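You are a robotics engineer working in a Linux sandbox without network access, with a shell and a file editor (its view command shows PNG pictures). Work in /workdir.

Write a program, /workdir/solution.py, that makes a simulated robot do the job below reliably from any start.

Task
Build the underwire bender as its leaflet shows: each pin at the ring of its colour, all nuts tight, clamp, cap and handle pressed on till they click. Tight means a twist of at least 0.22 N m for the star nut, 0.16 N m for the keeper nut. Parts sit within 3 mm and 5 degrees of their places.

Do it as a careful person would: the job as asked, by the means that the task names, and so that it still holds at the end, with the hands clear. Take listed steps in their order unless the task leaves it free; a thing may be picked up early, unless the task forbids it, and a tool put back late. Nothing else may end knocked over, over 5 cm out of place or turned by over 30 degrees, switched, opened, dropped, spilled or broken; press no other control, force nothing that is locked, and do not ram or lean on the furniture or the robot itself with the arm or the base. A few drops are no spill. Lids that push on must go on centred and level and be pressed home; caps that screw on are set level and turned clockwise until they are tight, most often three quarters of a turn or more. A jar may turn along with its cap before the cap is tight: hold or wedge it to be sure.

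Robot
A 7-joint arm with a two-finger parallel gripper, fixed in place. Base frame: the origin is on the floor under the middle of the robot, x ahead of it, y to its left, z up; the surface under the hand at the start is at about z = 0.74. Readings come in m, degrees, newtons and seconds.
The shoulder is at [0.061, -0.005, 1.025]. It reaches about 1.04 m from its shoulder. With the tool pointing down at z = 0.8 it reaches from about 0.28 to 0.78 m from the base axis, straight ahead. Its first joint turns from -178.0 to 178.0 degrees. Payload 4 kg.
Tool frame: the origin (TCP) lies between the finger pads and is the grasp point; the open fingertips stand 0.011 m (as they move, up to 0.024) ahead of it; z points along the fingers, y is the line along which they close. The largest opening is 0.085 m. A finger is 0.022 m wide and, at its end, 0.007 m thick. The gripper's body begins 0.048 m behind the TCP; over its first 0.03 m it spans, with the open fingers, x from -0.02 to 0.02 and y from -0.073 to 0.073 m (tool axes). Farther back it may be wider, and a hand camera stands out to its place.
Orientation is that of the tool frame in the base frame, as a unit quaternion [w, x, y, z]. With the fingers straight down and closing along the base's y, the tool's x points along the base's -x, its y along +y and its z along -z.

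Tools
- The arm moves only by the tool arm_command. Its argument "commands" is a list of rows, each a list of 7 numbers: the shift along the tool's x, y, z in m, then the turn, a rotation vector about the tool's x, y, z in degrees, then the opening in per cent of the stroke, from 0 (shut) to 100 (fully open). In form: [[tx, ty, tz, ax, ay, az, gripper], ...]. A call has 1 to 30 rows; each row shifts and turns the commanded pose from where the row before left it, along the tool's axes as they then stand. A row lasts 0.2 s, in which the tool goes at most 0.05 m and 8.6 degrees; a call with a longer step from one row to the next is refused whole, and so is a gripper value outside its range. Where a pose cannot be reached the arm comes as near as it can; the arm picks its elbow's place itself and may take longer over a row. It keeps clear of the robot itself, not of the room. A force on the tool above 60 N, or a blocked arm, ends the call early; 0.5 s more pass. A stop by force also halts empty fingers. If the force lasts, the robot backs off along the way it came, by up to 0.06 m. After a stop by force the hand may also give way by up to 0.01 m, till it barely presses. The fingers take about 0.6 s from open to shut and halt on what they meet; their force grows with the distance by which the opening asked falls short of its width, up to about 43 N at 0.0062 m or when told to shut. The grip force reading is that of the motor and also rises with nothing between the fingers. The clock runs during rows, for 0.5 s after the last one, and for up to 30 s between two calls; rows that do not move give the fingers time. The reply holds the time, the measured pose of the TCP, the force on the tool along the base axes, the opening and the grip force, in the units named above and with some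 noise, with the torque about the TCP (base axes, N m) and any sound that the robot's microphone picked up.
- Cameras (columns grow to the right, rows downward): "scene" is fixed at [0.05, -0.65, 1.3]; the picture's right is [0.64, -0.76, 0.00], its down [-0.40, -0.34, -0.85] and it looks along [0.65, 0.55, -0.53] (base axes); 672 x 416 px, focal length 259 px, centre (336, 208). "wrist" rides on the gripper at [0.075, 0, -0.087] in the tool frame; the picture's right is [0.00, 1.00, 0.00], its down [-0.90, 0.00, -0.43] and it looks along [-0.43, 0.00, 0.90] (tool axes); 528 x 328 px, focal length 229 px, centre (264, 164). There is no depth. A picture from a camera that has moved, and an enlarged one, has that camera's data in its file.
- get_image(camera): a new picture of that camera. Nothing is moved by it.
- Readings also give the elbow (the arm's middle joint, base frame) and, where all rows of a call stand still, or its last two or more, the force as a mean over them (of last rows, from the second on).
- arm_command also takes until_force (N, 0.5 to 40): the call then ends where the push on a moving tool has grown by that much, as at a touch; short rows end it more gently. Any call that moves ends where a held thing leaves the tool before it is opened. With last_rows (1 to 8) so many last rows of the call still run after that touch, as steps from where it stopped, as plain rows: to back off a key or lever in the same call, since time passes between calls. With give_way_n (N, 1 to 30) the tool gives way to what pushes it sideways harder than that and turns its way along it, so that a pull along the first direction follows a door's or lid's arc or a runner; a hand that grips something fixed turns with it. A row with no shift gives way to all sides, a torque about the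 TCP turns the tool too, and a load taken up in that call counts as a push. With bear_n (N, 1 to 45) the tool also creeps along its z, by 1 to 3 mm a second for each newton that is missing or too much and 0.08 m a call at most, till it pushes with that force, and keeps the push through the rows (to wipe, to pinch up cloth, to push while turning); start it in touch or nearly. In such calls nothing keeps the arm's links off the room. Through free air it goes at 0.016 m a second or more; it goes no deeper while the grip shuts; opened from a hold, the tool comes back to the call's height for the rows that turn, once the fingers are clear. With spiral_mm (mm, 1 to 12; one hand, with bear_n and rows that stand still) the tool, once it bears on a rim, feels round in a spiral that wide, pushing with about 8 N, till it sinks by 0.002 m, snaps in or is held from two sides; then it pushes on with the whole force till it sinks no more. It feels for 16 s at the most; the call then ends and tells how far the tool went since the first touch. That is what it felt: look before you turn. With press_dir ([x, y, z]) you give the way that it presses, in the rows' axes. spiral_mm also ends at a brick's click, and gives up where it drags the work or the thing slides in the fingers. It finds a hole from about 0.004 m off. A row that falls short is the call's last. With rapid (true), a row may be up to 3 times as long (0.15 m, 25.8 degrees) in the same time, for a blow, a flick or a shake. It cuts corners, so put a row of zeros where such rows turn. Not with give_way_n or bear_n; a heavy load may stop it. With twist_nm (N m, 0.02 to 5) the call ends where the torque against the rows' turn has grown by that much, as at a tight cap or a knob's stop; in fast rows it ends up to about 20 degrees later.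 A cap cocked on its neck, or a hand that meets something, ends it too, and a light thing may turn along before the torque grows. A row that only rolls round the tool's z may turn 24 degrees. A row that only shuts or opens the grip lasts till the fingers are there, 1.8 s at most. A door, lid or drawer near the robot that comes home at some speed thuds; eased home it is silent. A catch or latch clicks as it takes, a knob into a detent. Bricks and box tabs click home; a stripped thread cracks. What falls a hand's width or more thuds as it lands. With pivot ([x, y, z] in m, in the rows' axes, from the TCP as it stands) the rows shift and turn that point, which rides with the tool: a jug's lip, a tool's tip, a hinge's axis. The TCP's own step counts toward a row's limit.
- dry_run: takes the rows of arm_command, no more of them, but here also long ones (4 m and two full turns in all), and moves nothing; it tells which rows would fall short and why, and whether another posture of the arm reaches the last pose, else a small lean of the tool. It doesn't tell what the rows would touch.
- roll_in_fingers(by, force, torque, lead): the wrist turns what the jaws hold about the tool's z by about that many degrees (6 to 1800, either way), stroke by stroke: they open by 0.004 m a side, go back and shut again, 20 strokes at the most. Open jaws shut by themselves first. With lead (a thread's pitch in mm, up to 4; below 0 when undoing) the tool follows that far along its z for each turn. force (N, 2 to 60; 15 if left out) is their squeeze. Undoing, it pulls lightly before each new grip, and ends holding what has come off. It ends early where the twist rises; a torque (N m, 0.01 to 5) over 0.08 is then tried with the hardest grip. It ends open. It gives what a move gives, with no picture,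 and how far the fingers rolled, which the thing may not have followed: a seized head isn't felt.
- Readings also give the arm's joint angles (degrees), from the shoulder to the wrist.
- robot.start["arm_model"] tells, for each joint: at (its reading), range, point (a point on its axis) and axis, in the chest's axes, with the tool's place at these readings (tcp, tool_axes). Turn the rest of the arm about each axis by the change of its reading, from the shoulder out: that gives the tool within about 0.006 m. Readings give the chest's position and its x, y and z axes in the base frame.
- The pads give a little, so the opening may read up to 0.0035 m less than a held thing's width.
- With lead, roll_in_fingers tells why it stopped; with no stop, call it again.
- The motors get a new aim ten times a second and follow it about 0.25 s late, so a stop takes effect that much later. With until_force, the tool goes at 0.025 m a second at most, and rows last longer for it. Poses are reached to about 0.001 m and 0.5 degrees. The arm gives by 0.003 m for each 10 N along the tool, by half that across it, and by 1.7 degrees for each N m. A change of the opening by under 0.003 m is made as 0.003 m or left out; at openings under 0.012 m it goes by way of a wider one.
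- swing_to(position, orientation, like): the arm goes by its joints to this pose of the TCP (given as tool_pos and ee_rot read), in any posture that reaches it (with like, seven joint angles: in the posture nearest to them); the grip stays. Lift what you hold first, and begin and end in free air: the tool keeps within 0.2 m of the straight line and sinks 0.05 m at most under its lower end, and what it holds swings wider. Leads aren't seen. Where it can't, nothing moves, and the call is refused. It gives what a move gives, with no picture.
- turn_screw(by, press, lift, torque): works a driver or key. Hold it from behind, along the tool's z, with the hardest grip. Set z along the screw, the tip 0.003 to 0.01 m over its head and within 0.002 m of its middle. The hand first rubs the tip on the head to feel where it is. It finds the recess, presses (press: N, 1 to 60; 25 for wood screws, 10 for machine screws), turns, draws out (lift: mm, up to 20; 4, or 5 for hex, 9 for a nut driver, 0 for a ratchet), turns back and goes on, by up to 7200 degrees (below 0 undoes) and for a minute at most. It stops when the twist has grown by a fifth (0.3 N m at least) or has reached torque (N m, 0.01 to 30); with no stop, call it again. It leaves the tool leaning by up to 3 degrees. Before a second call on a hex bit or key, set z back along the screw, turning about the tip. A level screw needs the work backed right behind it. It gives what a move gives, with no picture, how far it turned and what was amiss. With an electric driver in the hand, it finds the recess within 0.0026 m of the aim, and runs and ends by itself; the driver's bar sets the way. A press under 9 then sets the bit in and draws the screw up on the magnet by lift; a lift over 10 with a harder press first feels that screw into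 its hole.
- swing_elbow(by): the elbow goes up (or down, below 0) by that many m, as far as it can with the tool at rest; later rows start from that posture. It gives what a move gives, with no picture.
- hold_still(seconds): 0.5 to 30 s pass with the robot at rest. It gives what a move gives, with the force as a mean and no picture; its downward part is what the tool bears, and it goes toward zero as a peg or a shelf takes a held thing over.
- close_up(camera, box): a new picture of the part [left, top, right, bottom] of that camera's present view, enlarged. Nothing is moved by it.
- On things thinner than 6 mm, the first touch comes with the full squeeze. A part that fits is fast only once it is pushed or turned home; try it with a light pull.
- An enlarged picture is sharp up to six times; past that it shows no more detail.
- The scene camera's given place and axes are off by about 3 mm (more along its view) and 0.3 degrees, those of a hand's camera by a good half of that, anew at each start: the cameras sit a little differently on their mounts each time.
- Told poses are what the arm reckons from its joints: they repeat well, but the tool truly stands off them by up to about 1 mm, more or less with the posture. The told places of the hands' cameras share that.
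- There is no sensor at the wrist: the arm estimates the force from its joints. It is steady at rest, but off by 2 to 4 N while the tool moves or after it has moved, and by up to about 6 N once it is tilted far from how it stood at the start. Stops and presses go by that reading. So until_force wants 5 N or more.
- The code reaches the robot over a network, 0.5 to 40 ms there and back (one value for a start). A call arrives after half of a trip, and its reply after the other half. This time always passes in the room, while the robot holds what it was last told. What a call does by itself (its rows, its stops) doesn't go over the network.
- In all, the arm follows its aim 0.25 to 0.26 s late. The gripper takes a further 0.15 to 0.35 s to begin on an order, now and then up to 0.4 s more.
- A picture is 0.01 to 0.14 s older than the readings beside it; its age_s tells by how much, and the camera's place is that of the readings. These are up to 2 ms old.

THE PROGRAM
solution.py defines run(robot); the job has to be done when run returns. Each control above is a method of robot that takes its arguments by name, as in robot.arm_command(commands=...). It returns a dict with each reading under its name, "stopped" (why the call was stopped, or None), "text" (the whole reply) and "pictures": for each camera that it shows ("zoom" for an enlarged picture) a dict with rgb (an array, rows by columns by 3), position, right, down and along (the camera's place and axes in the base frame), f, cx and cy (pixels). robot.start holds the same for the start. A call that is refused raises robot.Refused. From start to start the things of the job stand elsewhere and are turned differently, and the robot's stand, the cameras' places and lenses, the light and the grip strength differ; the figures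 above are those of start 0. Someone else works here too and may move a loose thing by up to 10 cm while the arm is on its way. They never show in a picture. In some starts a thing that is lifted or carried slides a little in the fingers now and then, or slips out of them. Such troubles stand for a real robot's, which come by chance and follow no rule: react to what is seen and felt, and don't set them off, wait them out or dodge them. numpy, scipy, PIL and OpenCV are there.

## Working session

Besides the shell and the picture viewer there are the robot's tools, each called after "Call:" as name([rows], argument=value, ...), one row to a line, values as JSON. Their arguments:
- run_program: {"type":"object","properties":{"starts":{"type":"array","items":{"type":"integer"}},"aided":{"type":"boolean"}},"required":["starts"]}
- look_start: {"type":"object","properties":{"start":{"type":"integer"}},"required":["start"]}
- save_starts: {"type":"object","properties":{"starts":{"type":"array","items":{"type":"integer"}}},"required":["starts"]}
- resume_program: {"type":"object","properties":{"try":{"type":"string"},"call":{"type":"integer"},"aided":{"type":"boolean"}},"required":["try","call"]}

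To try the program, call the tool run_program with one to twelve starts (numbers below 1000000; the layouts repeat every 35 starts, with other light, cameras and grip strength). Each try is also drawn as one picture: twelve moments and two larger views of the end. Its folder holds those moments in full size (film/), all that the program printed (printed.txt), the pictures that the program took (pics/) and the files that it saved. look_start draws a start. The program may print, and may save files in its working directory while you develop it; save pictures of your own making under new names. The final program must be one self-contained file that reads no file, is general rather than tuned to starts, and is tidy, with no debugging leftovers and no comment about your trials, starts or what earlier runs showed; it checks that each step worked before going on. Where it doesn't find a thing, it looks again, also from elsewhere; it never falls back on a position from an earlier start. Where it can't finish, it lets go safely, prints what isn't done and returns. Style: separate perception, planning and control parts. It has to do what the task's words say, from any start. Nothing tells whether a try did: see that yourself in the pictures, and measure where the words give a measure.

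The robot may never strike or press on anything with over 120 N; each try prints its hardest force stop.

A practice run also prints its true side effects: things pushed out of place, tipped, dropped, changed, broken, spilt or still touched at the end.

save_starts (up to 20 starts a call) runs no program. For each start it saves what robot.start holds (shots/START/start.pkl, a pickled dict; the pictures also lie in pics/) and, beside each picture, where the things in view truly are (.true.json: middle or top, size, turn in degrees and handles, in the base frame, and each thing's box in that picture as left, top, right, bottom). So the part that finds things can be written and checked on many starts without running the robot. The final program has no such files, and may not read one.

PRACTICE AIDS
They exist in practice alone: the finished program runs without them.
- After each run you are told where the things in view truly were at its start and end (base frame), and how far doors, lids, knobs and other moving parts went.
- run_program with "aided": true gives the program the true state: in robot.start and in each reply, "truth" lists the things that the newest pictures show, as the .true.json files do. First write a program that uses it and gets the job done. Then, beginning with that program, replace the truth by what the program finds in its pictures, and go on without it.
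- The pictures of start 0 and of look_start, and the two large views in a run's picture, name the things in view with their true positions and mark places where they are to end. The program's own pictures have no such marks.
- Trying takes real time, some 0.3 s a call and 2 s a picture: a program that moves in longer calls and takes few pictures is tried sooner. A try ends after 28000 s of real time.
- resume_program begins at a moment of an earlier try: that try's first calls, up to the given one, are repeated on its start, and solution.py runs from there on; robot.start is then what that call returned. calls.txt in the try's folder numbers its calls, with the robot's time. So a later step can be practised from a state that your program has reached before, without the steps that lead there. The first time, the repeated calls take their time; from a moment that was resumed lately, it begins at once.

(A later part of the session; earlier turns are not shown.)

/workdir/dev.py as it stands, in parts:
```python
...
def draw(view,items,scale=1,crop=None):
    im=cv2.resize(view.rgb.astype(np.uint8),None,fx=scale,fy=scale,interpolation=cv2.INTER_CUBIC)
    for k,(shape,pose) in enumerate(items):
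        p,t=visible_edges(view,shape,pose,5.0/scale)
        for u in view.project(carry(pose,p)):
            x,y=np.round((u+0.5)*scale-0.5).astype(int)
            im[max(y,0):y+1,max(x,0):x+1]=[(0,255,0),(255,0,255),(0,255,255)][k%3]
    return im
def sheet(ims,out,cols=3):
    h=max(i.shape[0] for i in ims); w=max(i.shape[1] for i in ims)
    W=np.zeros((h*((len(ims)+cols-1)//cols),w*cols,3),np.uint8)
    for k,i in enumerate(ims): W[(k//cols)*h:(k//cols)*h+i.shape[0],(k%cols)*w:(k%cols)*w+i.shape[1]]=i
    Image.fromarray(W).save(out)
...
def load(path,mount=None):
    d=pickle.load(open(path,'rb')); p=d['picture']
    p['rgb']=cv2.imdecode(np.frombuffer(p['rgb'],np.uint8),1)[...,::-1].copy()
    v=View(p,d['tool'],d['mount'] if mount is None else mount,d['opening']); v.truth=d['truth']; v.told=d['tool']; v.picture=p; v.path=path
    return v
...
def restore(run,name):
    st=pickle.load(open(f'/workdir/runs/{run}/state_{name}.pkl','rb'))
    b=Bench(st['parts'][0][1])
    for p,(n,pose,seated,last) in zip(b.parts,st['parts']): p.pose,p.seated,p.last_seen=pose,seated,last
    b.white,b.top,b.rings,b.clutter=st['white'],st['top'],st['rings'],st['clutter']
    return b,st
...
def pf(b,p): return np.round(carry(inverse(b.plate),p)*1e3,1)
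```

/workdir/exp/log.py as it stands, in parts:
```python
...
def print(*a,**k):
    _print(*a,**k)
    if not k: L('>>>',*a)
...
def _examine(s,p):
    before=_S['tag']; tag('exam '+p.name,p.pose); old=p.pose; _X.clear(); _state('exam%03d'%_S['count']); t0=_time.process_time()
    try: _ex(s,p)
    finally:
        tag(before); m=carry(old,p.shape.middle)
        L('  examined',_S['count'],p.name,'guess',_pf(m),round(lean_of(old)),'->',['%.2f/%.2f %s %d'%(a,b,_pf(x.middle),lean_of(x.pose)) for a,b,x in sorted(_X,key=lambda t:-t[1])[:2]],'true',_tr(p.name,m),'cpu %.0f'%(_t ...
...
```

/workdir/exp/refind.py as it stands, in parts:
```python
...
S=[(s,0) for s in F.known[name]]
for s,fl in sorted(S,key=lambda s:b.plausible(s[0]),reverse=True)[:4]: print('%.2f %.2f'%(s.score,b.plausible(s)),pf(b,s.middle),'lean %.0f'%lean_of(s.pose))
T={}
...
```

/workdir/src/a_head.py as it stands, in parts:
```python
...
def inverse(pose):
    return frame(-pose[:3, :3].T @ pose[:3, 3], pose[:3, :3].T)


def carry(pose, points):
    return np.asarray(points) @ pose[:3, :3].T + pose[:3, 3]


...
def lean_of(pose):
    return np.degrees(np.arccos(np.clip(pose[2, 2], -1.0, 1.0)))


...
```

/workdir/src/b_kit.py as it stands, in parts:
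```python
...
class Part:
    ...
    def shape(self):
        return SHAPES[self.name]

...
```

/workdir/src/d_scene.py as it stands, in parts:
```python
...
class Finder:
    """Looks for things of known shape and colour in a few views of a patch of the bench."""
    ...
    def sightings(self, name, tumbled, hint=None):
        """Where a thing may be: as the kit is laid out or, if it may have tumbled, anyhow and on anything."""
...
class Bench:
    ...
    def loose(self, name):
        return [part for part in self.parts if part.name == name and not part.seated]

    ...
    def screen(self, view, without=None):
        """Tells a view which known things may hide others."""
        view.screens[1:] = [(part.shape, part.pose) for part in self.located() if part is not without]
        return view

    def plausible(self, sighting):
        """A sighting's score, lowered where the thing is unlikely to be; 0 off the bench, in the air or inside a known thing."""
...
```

Call:
run_program(starts=[70,71,77,86], aided=true)

```text
start 70: the program ran to its end; ended at 1553 s after 663 calls; force stops 0; side effects: none; picture: runs/029_start70/film.png
truly, at the start (base frame, m): thrust washer middle [0.404, 0.273, 0.744], turned 179.0 degrees; bending arm middle [0.593, 0.4, 0.757], turned -18.0 degrees; black lock pin middle [0.439, 0.053, 0.766], turned -93.0 degrees; green stop pin middle [0.609, 0.003, 0.78], turned -90.0 degrees; red stop pin middle [0.653, 0.003, 0.78], turned -90.0 degrees; wire former middle [0.692, 0.537, 0.751], turned -14.0 degrees; bending roller middle [0.534, 0.493, 0.747], turned -14.0 degrees; guide roller middle [0.44, -0.046, 0.747], turned -10.0 degrees; guide roller middle [0.478, 0.041, 0.747], turned -73.0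 degrees; guide roller middle [0.438, 0.114, 0.747], turned -163.0 degrees; keeper plate middle [0.722, -0.105, 0.744], turned -58.0 degrees; star nut middle [0.534, 0.566, 0.749], turned 176.0 degrees; wire clamp middle [0.458, 0.455, 0.748], turned 13.0 degrees; roller cap middle [0.587, 0.575, 0.746], turned 52.0 degrees; arm handle middle [0.625, -0.05, 0.752], turned 128.0 degrees; keeper nut middle [0.511, -0.132, 0.749], turned 98.0 degrees
truly, at the end (base frame, m): bending arm middle [0.57, 0.128, 0.781], turned -90.0 degrees; black lock pin middle [0.57, 0.094, 0.772], turned -53.0 degrees; green stop pin middle [0.642, 0.165, 0.762], turned -80.0 degrees; red stop pin middle [0.636, 0.23, 0.762], turned 48.0 degrees; wire former middle [0.569, 0.179, 0.785], turned -90.0 degrees; bending roller middle [0.57, 0.128, 0.781], turned 92.0 degrees; guide roller middle [0.53, 0.315, 0.78], turned -12.0 degrees; keeper plate middle [0.516, 0.291, 0.791], turned -90.0 degrees; star nut middle [0.569, 0.191, 0.805], turned 122.0 degrees; wire clamp middle [0.533, 0.197, 0.793], turned -66.0 degrees; roller cap middle [0.57, 0.128, 0.796], turned 62.0 degrees; arm handle middle [0.57, 0.06, 0.805], turned -145.0 degrees; keeper nut middle [0.53, 0.265, 0.804], turned 176.0 degrees; keeper nut middle [0.53, 0.315, 0.804], turned -47.0 degrees; underwire bender leaflet middle [0.81, 0.199, 0.873], turned -93.0 degrees; yellow plug middle [0.625, -0.225, 0.747], turned -90.0 degrees
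wire former: chaos; trying again
bending roller: chaos; trying again
guide roller: chaos; trying again
red stop pin: chaos; trying again
green stop pin: chaos; trying again
The bender is built.

start 71: the program ran to its end; ended at 1589 s after 641 calls; force stops 0; side effects: none; picture: runs/029_start71/film.png
truly, at the start (base frame, m): thrust washer middle [0.49, 0.152, 0.744], turned 61.0 degrees; bending arm middle [0.526, 0.28, 0.757], turned 0.0 degrees; black lock pin middle [0.505, 0.03, 0.766], turned 12.0 degrees; green stop pin middle [0.659, -0.097, 0.78], turned -90.0 degrees; red stop pin middle [0.703, -0.097, 0.78], turned -90.0 degrees; wire former middle [0.777, 0.412, 0.751], turned -148.0 degrees; bending roller middle [0.497, 0.428, 0.747], turned -139.0 degrees; guide roller middle [0.482, -0.171, 0.747], turned -4.0 degrees; guide roller middle [0.687, -0.213, 0.747], turned 84.0 degrees; guide roller middle [0.536, -0.117, 0.747], turned 120.0 degrees; keeper plate middle [0.474, -0.063, 0.744], turned 76.0 degrees; star nut middle [0.591, 0.335, 0.749], turned -18.0 degrees; wire clamp middle [0.548, 0.381, 0.748], turned 82.0 degrees; roller cap middle [0.656, 0.402, 0.746], turned -79.0 degrees; arm handle middle [0.763, -0.227, 0.752], turned -11.0 degrees; keeper nut middle [0.602, -0.14, 0.749], turned -118.0 degrees
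truly, at the end (base frame, m): bending arm middle [0.619, 0.028, 0.781], turned -90.0 degrees; black lock pin middle [0.619, -0.006, 0.771], turned -37.0 degrees; green stop pin middle [0.693, 0.064, 0.762], turned -70.0 degrees; red stop pin middle [0.687, 0.13, 0.762], turned -70.0 degrees; wire former middle [0.619, 0.079, 0.785], turned -90.0 degrees; bending roller middle [0.62, 0.028, 0.781], turned -95.0 degrees; guide roller middle [0.58, 0.215, 0.78], turned 56.0 degrees; guide roller middle [0.554, 0.189, 0.78], turned -74.0 degrees; keeper plate middle [0.566, 0.189, 0.791], turned -90.0 degrees; star nut middle [0.619, 0.091, 0.805], turned -110.0 degrees; wire clamp middle [0.583, 0.097, 0.793], turned 12.0 degrees; roller cap middle [0.619, 0.028, 0.796], turned -69.0 degrees; arm handle middle [0.62, -0.04, 0.805], turned -162.0 degrees; keeper nut middle [0.58, 0.165, 0.804], turned 22.0 degrees; keeper nut middle [0.58, 0.215, 0.804], turned -22.0 degrees; underwire bender leaflet middle [0.854, 0.121, 0.873], turned -89.0 degrees
bending arm: it is not where it was seen; trying again
star nut: chaos; trying again
bending roller: chaos; trying again
guide roller: chaos; trying again
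The bender is built.

start 77: the program ran to its end; ended at 2369 s after 988 calls; force stops 0; side effects: none; picture: runs/029_start77/film.png
truly, at the start (base frame, m): thrust washer middle [0.411, 0.349, 0.744], turned -33.0 degrees; bending arm middle [0.602, 0.386, 0.757], turned 0.0 degrees; black lock pin middle [0.514, 0.074, 0.758], turned -159.0 degrees; green stop pin middle [0.609, 0.003, 0.78], turned -90.0 degrees; red stop pin middle [0.653, 0.003, 0.78], turned -90.0 degrees; wire former middle [0.617, 0.499, 0.751], turned 129.0 degrees; bending roller middle [0.397, 0.537, 0.747], turned 15.0 degrees; guide roller middle [0.465, 0.291, 0.747], turned 84.0 degrees; guide roller middle [0.41, 0.204, 0.747], turned -54.0 degrees; guide roller middle [0.477, 0.015, 0.747], turned 106.0 degrees; keeper plate middle [0.429, 0.111, 0.744], turned 95.0 degrees; star nut middle [0.453, 0.433, 0.749], turned -59.0 degrees; wire clamp middle [0.517, 0.473, 0.748], turned 20.0 degrees; roller cap middle [0.519, 0.555, 0.746], turned 44.0 degrees; arm handle middle [0.692, -0.087, 0.752], turned -2.0 degrees; keeper nut middle [0.516, -0.182, 0.749], turned -114.0 degrees
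truly, at the end (base frame, m): bending arm middle [0.57, 0.128, 0.781], turned -90.0 degrees; black lock pin middle [0.569, 0.094, 0.771], turned -12.0 degrees; green stop pin middle [0.643, 0.165, 0.762], turned -70.0 degrees; red stop pin middle [0.637, 0.23, 0.762], turned -70.0 degrees; wire former middle [0.569, 0.18, 0.785], turned -90.0 degrees; bending roller middle [0.57, 0.128, 0.781], turned 46.0 degrees; guide roller middle [0.53, 0.265, 0.78], turned 53.0 degrees; guide roller middle [0.53, 0.315, 0.78], turned -44.0 degrees; keeper plate middle [0.517, 0.291, 0.791], turned -90.0 degrees; star nut middle [0.569, 0.191, 0.805], turned 56.0 degrees; wire clamp middle [0.533, 0.197, 0.793], turned -60.0 degrees; roller cap middle [0.57, 0.128, 0.796], turned 34.0 degrees; arm handle middle [0.57, 0.06, 0.805], turned -131.0 degrees; keeper nut middle [0.53, 0.315, 0.804], turned -35.0 degrees; keeper nut middle [0.637, -0.035, 0.751], turned -17.0 degrees; underwire bender leaflet middle [0.805, 0.295, 0.873], turned -89.0 degrees
wire former: chaos; trying again
wire former: it is not where it was seen; trying again
star nut: chaos; trying again
guide roller: chaos; trying again
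guide roller: chaos; trying again
keeper nut: chaos; trying again
keeper nut: it is not where it was seen; trying again
keeper nut: the fingers cannot get at it; trying again
keeper nut: the fingers cannot get at it; trying again
keeper nut: the fingers cannot get at it; trying again
keeper nut: it has shifted; trying again
keeper nut: it has shifted; trying again
keeper nut: the fingers cannot get at it; trying again
keeper nut: it has shifted; trying again
keeper nut: the fingers did not close on it; trying again
keeper nut: it is not where it was seen; trying again
keeper nut: it is not where it was seen; trying again
keeper nut: it is not where it was seen; trying again
keeper nut: the fingers cannot get at it; trying again
keeper nut: it is not where it was seen; trying again
keeper nut: the fingers cannot get at it; trying again
keeper nut: the fingers cannot get at it; trying again
The bender is built.

start 86: the program ran to its end; ended at 1761 s after 713 calls; force stops 0; side effects: none; picture: runs/029_start86/film.png
truly, at the start (base frame, m): thrust washer middle [0.43, 0.151, 0.744], turned -127.0 degrees; bending arm middle [0.618, 0.208, 0.757], turned 1.0 degrees; black lock pin middle [0.539, -0.146, 0.771], turned 174.0 degrees; green stop pin middle [0.609, -0.147, 0.78], turned -90.0 degrees; red stop pin middle [0.653, -0.147, 0.78], turned -90.0 degrees; wire former middle [0.757, 0.356, 0.751], turned 59.0 degrees; bending roller middle [0.43, 0.488, 0.747], turned 0.0 degrees; guide roller middle [0.424, -0.02, 0.747], turned 61.0 degrees; guide roller middle [0.591, -0.23, 0.747], turned -104.0 degrees; guide roller middle [0.742, -0.277, 0.747], turned -104.0 degrees; keeper plate middle [0.812, -0.254, 0.744], turned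 92.0 degrees; star nut middle [0.622, 0.321, 0.749], turned -75.0 degrees; wire clamp middle [0.449, 0.259, 0.748], turned 118.0 degrees; roller cap middle [0.454, 0.326, 0.746], turned -179.0 degrees; arm handle middle [0.658, -0.198, 0.752], turned 76.0 degrees; keeper nut middle [0.539, -0.2, 0.749], turned 109.0 degrees
truly, at the end (base frame, m): bending arm middle [0.57, -0.022, 0.781], turned -89.0 degrees; black lock pin middle [0.57, -0.056, 0.772], turned 113.0 degrees; green stop pin middle [0.643, 0.014, 0.762], turned -70.0 degrees; red stop pin middle [0.637, 0.08, 0.762], turned -69.0 degrees; wire former middle [0.569, 0.029, 0.785], turned -90.0 degrees; bending roller middle [0.57, -0.022, 0.781], turned 40.0 degrees; guide roller middle [0.53, 0.165, 0.78], turned 102.0 degrees; guide roller middle [0.53, 0.116, 0.78], turned -101.0 degrees; guide roller middle [0.504, 0.14, 0.78], turned 142.0 degrees; keeper plate middle [0.516, 0.14, 0.791], turned -90.0 degrees; star nut middle [0.569, 0.041, 0.805], turned -128.0 degrees; wire clamp middle [0.533, 0.047, 0.793], turned 12.0 degrees; roller cap middle [0.57, -0.022, 0.796], turned 103.0 degrees; arm handle middle [0.57, -0.09, 0.805], turned -89.0 degrees; keeper nut middle [0.53, 0.115, 0.804], turned 94.0 degrees; keeper nut middle [0.53, 0.165, 0.804], turned -59.0 degrees
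thrust washer: chaos; trying again
black lock pin: chaos; trying again
wire former: chaos; trying again
wire clamp: chaos; trying again
arm handle: chaos; trying again
guide roller: chaos; trying again
guide roller: chaos; trying again
keeper nut: chaos; trying again
The bender is built.
```

```bash
cd /workdir; for s in 70 71 77 86; do echo == $s; ./lg 029_start$s 260 | grep -E "####|found|examined|END|EXC" | head -24; done
```

```text
== 70
 170.3 c100 #### DROP wire former at [-219.7   67.2   85.7] w 0.0
 214.7 c120   examined 37 wire former guess [-256.    89.    -5.3] 0 -> ['0.74/0.74 [-256.    89.1   -4.9] 0', '0.74/0.74 [-256.    89.1   -4.9] 0'] true [([-256.7, 89.2, -4.7], 0, -40.0)] cpu 13
 214.7 c120   found wire former (array([-256. ,   89.1,   -4.9]), 0) true [([-256.7, 89.2, -4.7], 0, -40.0)] lost []
 510.7 c200 #### DROP bending roller at [-303.6  -36.2   37.8] w 0.0
 547.2 c221   examined 56 bending roller guess [-299.8  -35.5   -9.1] 0 -> ['0.65/0.65 [-299.9  -35.3   -8.2] 0', '0.65/0.65 [-299.9  -35.3   -8.2] 0'] true [([-300.6, -35.8, -8.7], 0, -17.0)] cpu 8
 547.2 c221   found bending roller (array([-299.9,  -35.3,   -8.2]), 0) true [([-300.6, -35.8, -8.7], 0, -17.0)] lost []
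 656.7 c287   examined 70 arm handle guess [276.   12.   -3.3] 90 -> ['0.70/0.70 [276.6  12.7  -3.1] 92', '0.69/0.69 [276.6  12.7  -3.1] 92'] true [([276.3, 13.8, -3.7], 92, -2.0)] cpu 6
 803.2 c392 #### DROP guide roller at [ -5.  -81.2  48.2] w 0.0
 860.4 c429   examined 101 guide roller guess [  25.1 -100.8   -9.1] 0 -> ['0.64/0.64 [  25.  -100.6   -8.3] 0', '0.64/0.64 [  25.  -100.6   -8.3] 0'] true [([24.4, -100.5, -8.7], 0, 180.0)] cpu 8
 860.4 c429   found guide roller (array([  25. , -100.6,   -8.3]), 0) true [([-74.6, -38.6, 24.3], 0, -30.0), ([-124.6, -38.6, 24.3], 0, -12.0), ([24.4, -100.5, -8.7], 0, 180.0)] lost []
1392.7 c578 #### DROP red stop pin at [-39.   67.8  63.3] w 0.0
1434.2 c599   examined 128 red stop pin guess [-18.5 129.9  -8.8] 88 -> ['0.64/0.64 [-18.5 129.7  -8.1] 88', '0.64/0.64 [-18.5 129.7  -8.1] 88'] true [([-18.8, 129.5, -7.7], 90, -157.0)] cpu 11
1434.2 c599   found red stop pin (array([-18.5, 129.7,  -8.1]), 89) true [([-18.8, 129.5, -7.7], 90, -157.0)] lost []
1481.4 c624 #### DROP green stop pin at [188.   40.3  73.7] w 0.0
1523.0 c645   examined 141 green stop pin guess [188.   40.6  24. ] 1 -> ['0.59/0.59 [187.9  40.3  24.6] 0', '0.59/0.59 [187.9  40.3  24.6] 0'] true [([187.3, 40.7, 24.3], 0, -90.0)] cpu 8
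1523.0 c645   found green stop pin (array([187.9,  40.3,  24.6]), 0) true [([187.3, 40.7, 24.3], 0, -90.0)] lost []
1553.3 c663 END cpu 172 MB 314
== 71
 152.8 c75   examined 29 bending arm guess [-188.5  -62.3    1.4] 0 -> ['0.74/0.74 [-188.6  -61.9    2.2] 0', '0.74/0.74 [-188.6  -61.9    2.2] 0'] true [([-189.7, -60.8, 1.1], 0, 0.0)] cpu 29
 152.8 c75   found bending arm (array([-188.6,  -61.9,    2.2]), 0) true [([-189.7, -60.8, 1.1], 0, 0.0)] lost []
 282.8 c143 #### DROP star nut at [-113.7  -13.2   94.6] w 0.0
 320.2 c163   examined 51 star nut guess [-187.5  -56.5   -7.7] 1 -> ['0.61/0.61 [-187.2  -56.    -6.1] 0', '0.61/0.61 [-187.2  -56.    -6.1] 0'] true [([-188.8, -55.8, -6.9], 0, -44.0)] cpu 8
 320.2 c163   found star nut (array([-187.2,  -56. ,   -6.1]), 0) true [([-188.8, -55.8, -6.9], 0, -44.0)] lost []
 588.8 c231 #### DROP bending roller at [-337.3 -120.3   37.2] w 0.0
 620.4 c251   examined 64 bending roller guess [-333.1 -119.5   -9.4] 0 -> ['0.65/0.65 [-333.4 -119.3   -8.4] 0', '0.65/0.65 [-333.4 -119.3   -8.4] 0'] true [([-334.7, -118.9, -8.9], 0, -146.0)] cpu 8
 620.4 c251   found bending roller (array([-333.4, -119.3,   -8.4]), 0) true [([-334.7, -118.9, -8.9], 0, -146.0)] lost []
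 731.3 c315   examined 78 arm handle guess [300.  -60.   -3.3] 90 -> ['0.67/0.67 [300.4 -59.4  -3.6] 91', '0.66/0.66 [300.3 -59.4  -3.6] 91'] true [([300.2, -58.2, -3.9], 92, -13.0)] cpu 6
 842.2 c392 #### DROP guide roller at [154.9  31.8 117.6] w 0.0
 927.1 c448   examined 107 guide roller guess [-34.4 144.5  24.2] 100 -> ['0.30/0.30 [  0.3 158.   43.1] 89', '0.26/0.26 [-12.  150.7  31.6] 92'] true [([-74.8, -37.7, 24.1], 0, 100.0)] cpu 9
 963.2 c459   examined 110 guide roller guess [ 51.3 148.8  16.7] 97 -> ['0.28/0.28 [  8.2 144.1   9.2] 88', '0.28/0.28 [ -6.1 163.1  49.5] 0'] true [([181.0, 132.6, -4.9], 90, 106.0)] cpu 7
 985.9 c467   examined 113 guide roller guess [180.9 131.1  -5.7] 91 -> ['0.50/0.50 [180.1 131.2  -5.2] 90', '0.50/0.50 [180.1 131.2  -5.2] 90'] true [([181.0, 132.6, -4.9], 90, 106.0)] cpu 8
 985.9 c467   found guide roller (array([180.1, 131.2,  -5.2]), 91) true [([-124.8, -37.7, 24.1], 0, 56.0), ([181.0, 132.6, -4.9], 90, 106.0), ([-74.8, -37.7, 24.1], 0, 100.0)] lost []
1040.3 c489   examined 118 guide roller guess [300.  -12.   -4.2] 90 -> ['0.56/0.56 [300.6 -11.7  -4.7] 90', '0.56/0.56 [300.6 -11.7  -4.7] 90'] true [([301.2, -10.2, -4.9], 90, -40.0)] cpu 6
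1588.5 c641 END cpu 181 MB 314
== 77
 166.8 c92   examined 29 black lock pin guess [-168.  -132.    -8.6] 90 -> ['0.57/0.57 [-166.7 -129.4   -7.1] 90', '0.57/0.57 [-166.7 -129.4   -7.1] 90'] true [([-166.1, -130.1, -6.7], 90, 50.0)] cpu 9
 219.8 c123 #### DROP wire former at [-33.    8.2 115. ] w 0.0
 268.6 c146   examined 42 wire former guess [-74.7  42.5  11.2] 0 -> ['0.67/0.67 [-74.7  42.5  12.1] 0', '0.67/0.67 [-74.7  42.5  12.1] 0'] true [([-74.1, 40.9, 12.3], 0, -89.0)] cpu 21
 268.6 c146   found wire former (array([-74.7,  42.5,  12.1]), 0) true [([-74.1, 40.9, 12.3], 0, -89.0)] lost []
 333.5 c166   examined 51 wire former guess [-98.1  22.4  11.3] 0 -> ['0.68/0.68 [-97.9  22.5  11.8] 0', '0.68/0.68 [-97.9  22.5  11.8] 0'] true [([-98.1, 20.9, 12.3], 0, -89.0)] cpu 19
 333.5 c166   found wire former (array([-97.9,  22.5,  11.8]), 0) true [([-98.1, 20.9, 12.3], 0, -89.0)] lost []
 386.2 c192 #### DROP star nut at [-207.5 -100.1   46.7] w 0.0
 419.4 c213   examined 64 star nut guess [-222.9 -140.2   -6.9] 180 -> ['0.54/0.54 [-222.8 -140.1   -6.3] 180', '0.54/0.54 [-222.8 -140.1   -6.3] 180'] true [([-222.1, -141.2, -5.7], 180, -120.0)] cpu 9
 419.4 c213   found star nut (array([-222.8, -140.1,   -6.3]), 180) true [([-222.1, -141.2, -5.7], 180, -120.0)] lost []
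 474.4 c236   examined 69 star nut guess [-228.  -132.     0.1] 90 -> ['0.58/0.58 [-227.9 -129.8    1.2] 90', '0.58/0.58 [-227.9 -129.8    1.2] 90'] true [([-227.1, -130.2, 1.3], 90, -119.0)] cpu 8
 517.3 c256   examined 74 star nut guess [-228.  -132.    -7.2] 0 -> ['0.63/0.63 [-229.3 -134.9   -6.3] 0', '0.63/0.63 [-229.3 -134.9   -6.3] 0'] true [([-229.1, -136.2, -5.7], 0, 106.0)] cpu 8
 941.8 c436 #### DROP guide roller at [176.  -92.4  36.8] w 0.0
1015.7 c485   examined 116 guide roller guess [175.9 -91.5  -9.2] 0 -> ['0.52/0.52 [176.  -91.9  -8.9] 0', '0.52/0.52 [176.  -91.9  -8.9] 0'] true [([175.9, -92.0, -7.7], 0, 108.0)] cpu 7
1015.7 c485   found guide roller (array([176. , -91.9,  -8.9]), 0) true [([-74.1, -40.1, 25.3], 0, 53.0), ([-124.1, -40.1, 25.3], 0, -44.0), ([175.9, -92.0, -7.7], 0, 108.0)] lost []
1034.2 c493 #### DROP guide roller at [137.6 -85.2  45.3] w 0.0
1073.8 c516   examined 125 guide roller guess [191.9 -98.1  -9.1] 0 -> ['0.61/0.61 [192.  -98.2  -8.1] 0', '0.61/0.61 [192.  -98.2  -8.1] 0'] true [([191.9, -99.0, -7.7], 0, 109.0)] cpu 8
1073.8 c516   found guide roller (array([192. , -98.2,  -8.1]), 0) true [([-74.1, -40.1, 25.3], 0, 53.0), ([-124.1, -40.1, 25.3], 0, -44.0), ([191.9, -99.0, -7.7], 0, 109.0)] lost []
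1139.3 c556 #### DROP keeper nut at [106.2  -8.4 122.8] w 0.0
1401.7 c621   examined 146 keeper nut guess [  3.1 -56.5  40.9] 103 -> ['0.66/0.66 [-18.9  -3.4  37.1] 94', '0.52/0.52 [-28.4  -2.5  29.8] 94'] true [([-124.1, -40.1, 49.3], 0, -35.0)] cpu 7
1401.7 c621   found keeper nut (array([-18.9,  -3.4,  37.1]), 95) true [([-124.1, -40.1, 49.3], 0, -35.0)] lost []
1453.0 c641   examined 155 keeper nut guess [ 28.5 -76.7  13. ] 90 -> ['0.34/0.34 [ 28.6 -80.2  11.7] 105', '0.26/0.26 [ 28.3 -78.2  12.1] 89'] true [([-124.1, -40.1, 49.3], 0, -35.0)] cpu 10
1473.6 c648   examined 158 keeper nut guess [  4.4 -76.9  12.5] 91 -> ['0.54/0.54 [ 13.7 -35.7  11.9] 110', '0.38/0.38 [ 14.4 -36.7  10.1] 101'] true [([-124.1, -40.1, 49.3], 0, -35.0)] cpu 6
1473.6 c648   found keeper nut (array([ 13.7, -35.7,  11.9]), 110) true [([-124.1, -40.1, 49.3], 0, -35.0)] lost []
1527.0 c666   examined 166 keeper nut guess [ 10.4 -75.   13.9] 100 -> ['0.54/0.54 [ 16.9 -34.6  12.7] 108', '0.43/0.43 [ 20.  -33.5  13.1] 104'] true [([-124.1, -40.1, 49.3], 0, -35.0)] cpu 6
== 86
  95.1 c45 #### DROP thrust washer at [-12.8 -16.   89.3] w 0.0
 136.9 c66   examined 25 thrust washer guess [-30.  -35.2   3.8] 0 -> ['0.69/0.69 [-29.8 -35.    4.1] 0', '0.69/0.69 [-29.8 -35.    4.1] 0'] true [([-30.6, -34.3, 4.0], 0, -132.0)] cpu 14
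 136.9 c66   found thrust washer (array([-29.8, -35. ,   4.1]), 0) true [([-30.6, -34.3, 4.0], 0, -132.0)] lost []
 199.2 c104 #### DROP black lock pin at [185.8 -34.   69.5] w 0.0
 240.9 c124   examined 42 black lock pin guess [ 155.6 -129.1   -7.7] 91 -> ['0.70/0.70 [ 155.5 -128.9   -7.8] 88', '0.70/0.70 [ 155.5 -128.9   -7.8] 88'] true [([155.5, -128.0, -8.0], 90, -112.0)] cpu 8
 240.9 c124   found black lock pin (array([ 155.5, -128.9,   -7.8]), 89) true [([155.5, -128.0, -8.0], 90, -112.0)] lost []
 290.1 c146   examined 47 black lock pin guess [-216.   -36.    -8.2] 90 -> ['0.67/0.67 [-215.2  -36.4   -7.9] 89', '0.67/0.67 [-215.2  -36.4   -7.9] 89'] true [([-216.6, -36.6, -8.0], 90, 10.0)] cpu 6
 340.4 c176 #### DROP wire former at [-259.   121.6  106.8] w 0.0
 388.6 c198   examined 60 wire former guess [-282.2  137.    -5.4] 0 -> ['0.73/0.73 [-282.3  137.    -4.6] 0', '0.73/0.73 [-282.3  137.    -4.6] 0'] true [([-282.9, 137.3, -5.0], 0, 58.0)] cpu 11
 388.6 c198   found wire former (array([-282.3,  137. ,   -4.6]), 0) true [([-282.9, 137.3, -5.0], 0, 58.0)] lost []
 697.5 c283 #### DROP wire clamp at [-32.4 -46.1  80.9] w 0.0
 738.5 c303   examined 81 wire clamp guess [-57.  -57.    7.1] 0 -> ['0.51/0.51 [-56.6 -56.6   8.5] 0', '0.51/0.51 [-56.6 -56.6   8.5] 0'] true [([-57.6, -56.4, 8.0], 0, 71.0)] cpu 9
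 738.5 c303   found wire clamp (array([-56.6, -56.6,   8.5]), 0) true [([-57.6, -56.4, 8.0], 0, 71.0)] lost []
 797.5 c339 #### DROP arm handle at [271.  -12.4  48.3] w 0.0
 846.8 c360   examined 95 arm handle guess [247.8  -7.3  -4.2] 89 -> ['0.65/0.65 [248.1  -7.2  -4.1] 89', '0.65/0.65 [248.1  -7.2  -4.1] 89'] true [([247.3, -5.9, -4.0], 88, -175.0)] cpu 8
 846.8 c360   found arm handle (array([248.1,  -7.2,  -4.1]), 89) true [([247.3, -5.9, -4.0], 88, -175.0)] lost []
 900.4 c382   examined 100 arm handle guess [ 288.  -108.    -3.3] 90 -> ['0.67/0.67 [ 288.4 -108.8   -4. ] 89', '0.67/0.67 [ 288.4 -108.8   -4. ] 89'] true [([288.5, -107.8, -4.0], 89, 158.0)] cpu 5
1014.5 c462   examined 115 guide roller guess [280.2  34.2  -9.3] 1 -> ['0.58/0.58 [280.2  34.7  -8.9] 0', '0.58/0.58 [280.2  34.7  -8.9] 0'] true [([280.3, 35.2, -9.0], 0, -95.0)] cpu 7
1030.2 c469 #### DROP guide roller at [280.2  34.7  37.1] w 0.0
1066.4 c496 #### DROP guide roller at [257.4 139.1  58. ] w 0.0
1104.2 c519   examined 129 guide roller guess [279.9  35.9  -9.4] 0 -> ['0.55/0.55 [279.7  35.9  -8.9] 0', '0.55/0.55 [279.7  35.9  -8.9] 0'] true [([280.3, 37.2, -9.0], 0, -87.0)] cpu 7
1104.2 c519   found guide roller (array([279.7,  35.9,  -8.9]), 0) true [([-124.6, -38.5, 24.0], 0, 102.0), ([280.3, 37.2, -9.0], 0, -87.0), ([261.1, 160.1, -5.0], 90, -41.0)] lost []
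1134.3 c529   examined 132 guide roller guess [261.7 158.6  -3.9] 90 -> ['0.56/0.56 [261.4 158.6  -3.9] 89', '0.56/0.56 [261.4 158.6  -3.9] 89'] true [([261.1, 160.1, -5.0], 90, -41.0)] cpu 6
1454.4 c623 #### DROP keeper nut at [-74.3 -38.7  99.2] w 0.0
```

```bash
cd /workdir && ./lg 029_start77 210 | awk '/DROP keeper nut/{f=1} f' | grep -E "####|found|examined|search|>>>|choose" | sed 's/true.*//' | head -70
```

```text
1139.3 c556 #### DROP keeper nut at [106.2  -8.4 122.8] w 0.0
1139.3 c556 >>> keeper nut: chaos; trying again
1141.6 c558  choose keeper nut [374.1 -53.7  -7.1] direct cost 0.0 [-20.  -0.  -0.] [30. -0. -0.] pinch 23.5
1364.3 c603   search keeper nut [106.2  -7.6 101.7]
1401.7 c621   examined 146 keeper nut guess [  3.1 -56.5  40.9] 103 -> ['0.66/0.66 [-18.9  -3.4  37.1] 94', '0.52/0.52 [-28.4  -2.5  29.8] 94'] 
1401.7 c621   found keeper nut (array([-18.9,  -3.4,  37.1]), 95) 
1401.7 c621  choose keeper nut [-18.9  -3.4  37.1] stage to [-217.9  -95.6   14.4] lean 20 cost 111.9 [ 90. -20.   0.] [-50.  55.  -0.] pinch 23.5
1415.2 c623 >>> keeper nut: it is not where it was seen; trying again
1415.2 c623   search keeper nut [-18.9  -3.4  37.1]
1453.0 c641   examined 155 keeper nut guess [ 28.5 -76.7  13. ] 90 -> ['0.34/0.34 [ 28.6 -80.2  11.7] 105', '0.26/0.26 [ 28.3 -78.2  12.1] 89'] 
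1473.6 c648   examined 158 keeper nut guess [  4.4 -76.9  12.5] 91 -> ['0.54/0.54 [ 13.7 -35.7  11.9] 110', '0.38/0.38 [ 14.4 -36.7  10.1] 101'] 
1473.6 c648   found keeper nut (array([ 13.7, -35.7,  11.9]), 110) 
1473.6 c648 >>> keeper nut: the fingers cannot get at it; trying again
1473.6 c648   search keeper nut [ 13.7 -35.7  11.9]
1527.0 c666   examined 166 keeper nut guess [ 10.4 -75.   13.9] 100 -> ['0.54/0.54 [ 16.9 -34.6  12.7] 108', '0.43/0.43 [ 20.  -33.5  13.1] 104'] 
1527.0 c666   found keeper nut (array([ 16.9, -34.6,  12.7]), 108) 
1527.0 c666 >>> keeper nut: the fingers cannot get at it; trying again
1527.0 c666   search keeper nut [ 16.9 -34.6  12.7]
1590.7 c685   examined 174 keeper nut guess [ 39.7 -75.9  14.4] 95 -> ['0.48/0.48 [-14.  -42.9  11.8] 81', '0.37/0.37 [ 41.8 -78.4  17.6] 106'] 
1590.7 c685   found keeper nut (array([-14. , -42.9,  11.8]), 82) 
1590.7 c685 >>> keeper nut: the fingers cannot get at it; trying again
1590.7 c685   search keeper nut [-14.  -42.9  11.8]
1647.4 c703   examined 182 keeper nut guess [ -0.4 -64.5   7.8] 76 -> ['0.30/0.30 [ -0.7 -26.2  40.2] 88', '0.25/0.25 [ 11.2 -15.7  55.1] 93'] 
1665.2 c710   examined 185 keeper nut guess [ -4.1 -77.8  11.1] 86 -> ['0.33/0.33 [ -2.7 -81.1  11.9] 101', '0.26/0.26 [ 16.9 -57.   13.2] 89'] 
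1687.7 c718   examined 188 keeper nut guess [-19.8 -12.3  39.8] 96 -> ['0.36/0.36 [-17.8   2.8  37.4] 87', '0.34/0.34 [-25.7   2.2  39.6] 92'] 
1758.1 c750   examined 202 keeper nut guess [-70.2 142.3  21.6] 99 -> ['0.51/0.51 [-12.6 155.3  42. ] 79', '0.51/0.51 [-12.6 155.3  42. ] 79'] 
1758.1 c750   found keeper nut (array([-12.6, 155.3,  42. ]), 80) 
1758.1 c750  choose keeper nut [-12.6 155.3  42. ] stage to [-203.6  -84.7   20.7] lean 90 cost 114.3 [16. 20. 11.] [30. -2. -0.] pinch 18.0
1775.1 c752 >>> keeper nut: it has shifted; trying again
1777.3 c753  choose keeper nut [-10.3 162.8  42. ] stage to [-203.   -95.1   18.1] lean 80 cost 164.7 [-0. 20. -0.] [ 9. 22. -0.] pinch 23.413908112612084
1783.4 c755 >>> keeper nut: it has shifted; trying again
1785.5 c756 >>> keeper nut: the fingers cannot get at it; trying again
1790.0 c757   search keeper nut [-12.4 166.4  41.9]
1829.0 c775   examined 212 keeper nut guess [-75.3 151.6  26.2] 91 -> ['0.41/0.41 [-13.  161.2  50.5] 80', '0.37/0.37 [-18.7 160.9  50. ] 78'] 
1829.0 c775   found keeper nut (array([-13. , 161.2,  50.5]), 81) 
1829.0 c775  choose keeper nut [-13.  161.2  50.5] stage to [-204.1  -88.    18.5] lean 81 cost 125.0 [ 0. 20. -0.] [ 9. 20. -0.] pinch 23.340999582428765
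1846.4 c777 >>> keeper nut: it has shifted; trying again
1849.1 c778  choose keeper nut [-11.7 167.1  50.4] stage to [-201.   -89.9   19.9] lean 79 cost 164.1 [ 0. 20. -0.] [31. 12. -0.] pinch 21.569915299584906
1860.2 c785 >>> keeper nut: the fingers did not close on it; trying again
1861.4 c786   search keeper nut [-11.8 168.6  50.5]
1899.3 c805   examined 222 keeper nut guess [ 8.1 42.5 36.5] 66 -> ['0.50/0.50 [-27.5   1.8  29.4] 78', '0.28/0.28 [-26.4   7.7  32.5] 80'] 
1899.3 c805   found keeper nut (array([-27.5,   1.8,  29.4]), 78) 
1899.3 c805  choose keeper nut [-27.5   1.8  29.4] stage to [  -4.9 -144.    11.1] lean 5 cost 50.1 [-89.  35.  -0.] [-90. -38.   0.] pinch 23.5
1912.2 c807 >>> keeper nut: it is not where it was seen; trying again
1914.6 c808   search keeper nut [-27.5   1.8  29.4]
1948.3 c825   examined 231 keeper nut guess [-126.6  -39.7   37.1] 0 -> ['0.21/0.21 [-79.9 -60.8  29.4] 85', '0.21/0.21 [-145.1   11.7   11.9] 85'] 
1981.6 c836   examined 234 keeper nut guess [-68.1 144.5  12.1] 100 -> ['0.40/0.40 [-99.1 160.8  46.7] 92', '0.36/0.36 [-79.9 159.4  29.5] 92'] 
1981.6 c836   found keeper nut (array([-99.1, 160.8,  46.7]), 92) 
1981.6 c836  choose keeper nut [-99.1 160.8  46.7] stage to [-221.7  -87.1   12. ] lean 10 cost 47.4 [-6. 50. -0.] [100. -32.  -0.] pinch 23.5
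1999.5 c838 >>> keeper nut: it is not where it was seen; trying again
2001.3 c839   search keeper nut [-99.1 160.8  46.7]
2037.4 c858   examined 243 keeper nut guess [ 5.2 45.3 45.2] 109 -> ['0.49/0.49 [-23.8  -1.5  39.2] 100', '0.23/0.23 [-15.3  12.7  41.5] 102'] 
2037.4 c858   found keeper nut (array([-23.8,  -1.5,  39.2]), 101) 
2037.4 c858  choose keeper nut [-23.8  -1.5  39.2] stage to [-201.1  -79.    14.7] lean 90 cost 89.6 [91. -0. -0.] [-30. -11.  -0.] pinch 23.5
2053.5 c860 >>> keeper nut: it is not where it was seen; trying again
2056.0 c861   search keeper nut [-23.8  -1.5  39.2]
2092.0 c880   examined 252 keeper nut guess [  6.6 -76.5  15.1] 91 -> ['0.85/0.85 [-17.9 -21.3  10.6] 91', '0.54/0.54 [ 16.8 -34.8  12.2] 107'] 
2092.0 c880   found keeper nut (array([-17.9, -21.3,  10.6]), 91) 
2092.0 c880 >>> keeper nut: the fingers cannot get at it; trying again
2092.0 c880   search keeper nut [-17.9 -21.3  10.6]
2156.6 c900   examined 260 keeper nut guess [ 49.4 144.9  21. ] 79 -> ['0.37/0.37 [107.5 153.6  13.1] 75', '0.36/0.36 [106.2 150.   11.6] 75'] 
2176.9 c907   examined 263 keeper nut guess [ 12.1 -56.1  40.1] 98 -> ['0.42/0.42 [-19.  -88.2 -10.2] 74', '0.37/0.37 [-14.5   8.1   1.1] 0'] 
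2176.9 c907   found keeper nut (array([-19. , -88.2, -10.2]), 75) 
2176.9 c907  choose keeper nut [-19.  -88.2 -10.2] stage to [-213.2  -91.8   15.3] lean 20 cost 107.0 [180.  -0.  -0.] [-50.  55.  -0.] pinch 23.5
2199.4 c910 >>> keeper nut: it is not where it was seen; trying again
2202.7 c911   search keeper nut [-19.  -88.2 -10.2]
2245.0 c931   examined 272 keeper nut guess [ 37.3 -79.8  10.2] 77 -> ['0.36/0.25 [ -6.5 -79.7  14. ] 105', '0.22/0.22 [ 11.5 -33.3   2.2] 0'] 
2261.8 c938   examined 275 keeper nut guess [ 11.5 -77.6  11.9] 90 -> ['0.43/0.43 [ 16.1 -35.1  13.6] 108', '0.32/0.32 [ 19.9 -34.4  13.5] 101'] 
2261.8 c938   found keeper nut (array([ 16.1, -35.1,  13.6]), 108) 
2261.8 c938 >>> keeper nut: the fingers cannot get at it; trying again
```

```bash
cd /workdir && cat exp/show2.py; ls runs/029_start77 | grep -E "v1[2-4]|state_search" | tr '\n' ' '
```

```text
from dev import *
import re
pat=sys.argv[1]; cols=int(sys.argv[2]) if len(sys.argv)>2 else 4; sc=float(sys.argv[3]) if len(sys.argv)>3 else 0.6
ims=[]
for f in sorted(glob.glob('runs/*/v*.pkl')):
    if re.search(pat,f):
        im=cv2.resize(load(f).rgb.astype(np.uint8),None,fx=sc,fy=sc,interpolation=cv2.INTER_AREA); cv2.putText(im,f[5:-4].replace('start',''),(3,12),0,0.42,(255,0,255)); ims.append(im)
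sheet(ims,'v/a.png',cols); print(len(ims))
state_search034.pkl state_search043.pkl state_search056.pkl state_search108.pkl state_search117.pkl state_search138.pkl state_search147.pkl state_search158.pkl state_search166.pkl state_search174.pkl state_search204.pkl state_search214.pkl state_search223.pkl state_search235.pkl state_search244.pkl state_search252.pkl state_search264.pkl state_search275.pkl v120_search.pkl v121_search.pkl v122_search.pkl v123_exam_guide_roller.pkl v124_exam_guide_roller.pkl v125_exam_guide_roller.pkl v126_pre_guide_roller.pkl v127_hand_guide_roller.pkl v128_wide_guide_roller.pkl v129_post_guide_roller.pkl v130_pre_keeper_plate.pkl v131_hand_keeper_plate.pkl v132_wide_keeper_plate.pkl v133_post_keeper_plate.pkl v134_pre_keeper_nut.pkl v135_pre_keeper_nut.pkl v136_hand_keeper_nut.pkl v137_wide_keeper_nut.pkl v138_post_keeper_nut.pkl v139_search.pkl v140_search.pkl v141_search.pkl v142_search.pkl v143_search.pkl v144_exam_keeper_nut.pkl v145_exam_keeper_nut.pkl v146_exam_keeper_nut.pkl v147_pre_keeper_nut.pkl v148_search.pkl v149_search.pkl 
```

```bash
cd /workdir && cat > exp/ex1.py <<'EOF'
from dev import *
# usage: run examcount...   draws best sighting in the exam views
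run=sys.argv[1]; ims=[]
for c in sys.argv[2:]:
    c=int(c); b,st=restore(run,'exam%03d'%c); b.mistakes=[]
    fs=[f for f in sorted(glob.glob(f'runs/{run}/v*_exam*.pkl')) if c<int(f.split('/')[-1][1:4])<=c+3]
    name=fs[0].split('_exam_')[1][:-4].replace('_',' '); guess=pickle.load(open(fs[0],'rb'))['extra']
    part=min([p for p in b.loose(name) if p.pose is not None],key=lambda p:np.abs(p.pose-guess).sum()); part.pose=None
    views=[b.screen(load(f,st['mount'])) for f in fs]; reach=0.5*part.shape.size.max()+0.025
    centre=carry(inverse(b.origin),carry(guess,part.shape.middle))[:2]
    F=Finder(views,b,centre-reach,centre+reach,close=True); s=max(F.sightings(name,True,guess),key=b.plausible)
    print(c,name,'%.2f %.2f'%(s.score,b.plausible(s)),pf(b,s.middle),round(lean_of(s.pose)))
    for v in views:
        im=draw(v,[(part.shape,s.pose)]); ims.append(cv2.resize(im,None,fx=0.8,fy=0.8,interpolation=cv2.INTER_AREA))
sheet(ims,'v/a.png',3)
EOF
python3 -m exp.ex1 029_start77 143 155 199 249
```

```text
143 keeper nut 0.66 0.66 [-18.9  -3.4  37.1] 95
155 keeper nut 0.54 0.54 [ 13.7 -35.7  11.9] 110
199 keeper nut 0.51 0.51 [-12.6 155.3  42. ] 80
249 keeper nut 0.85 0.85 [-17.9 -21.3  10.6] 91
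```

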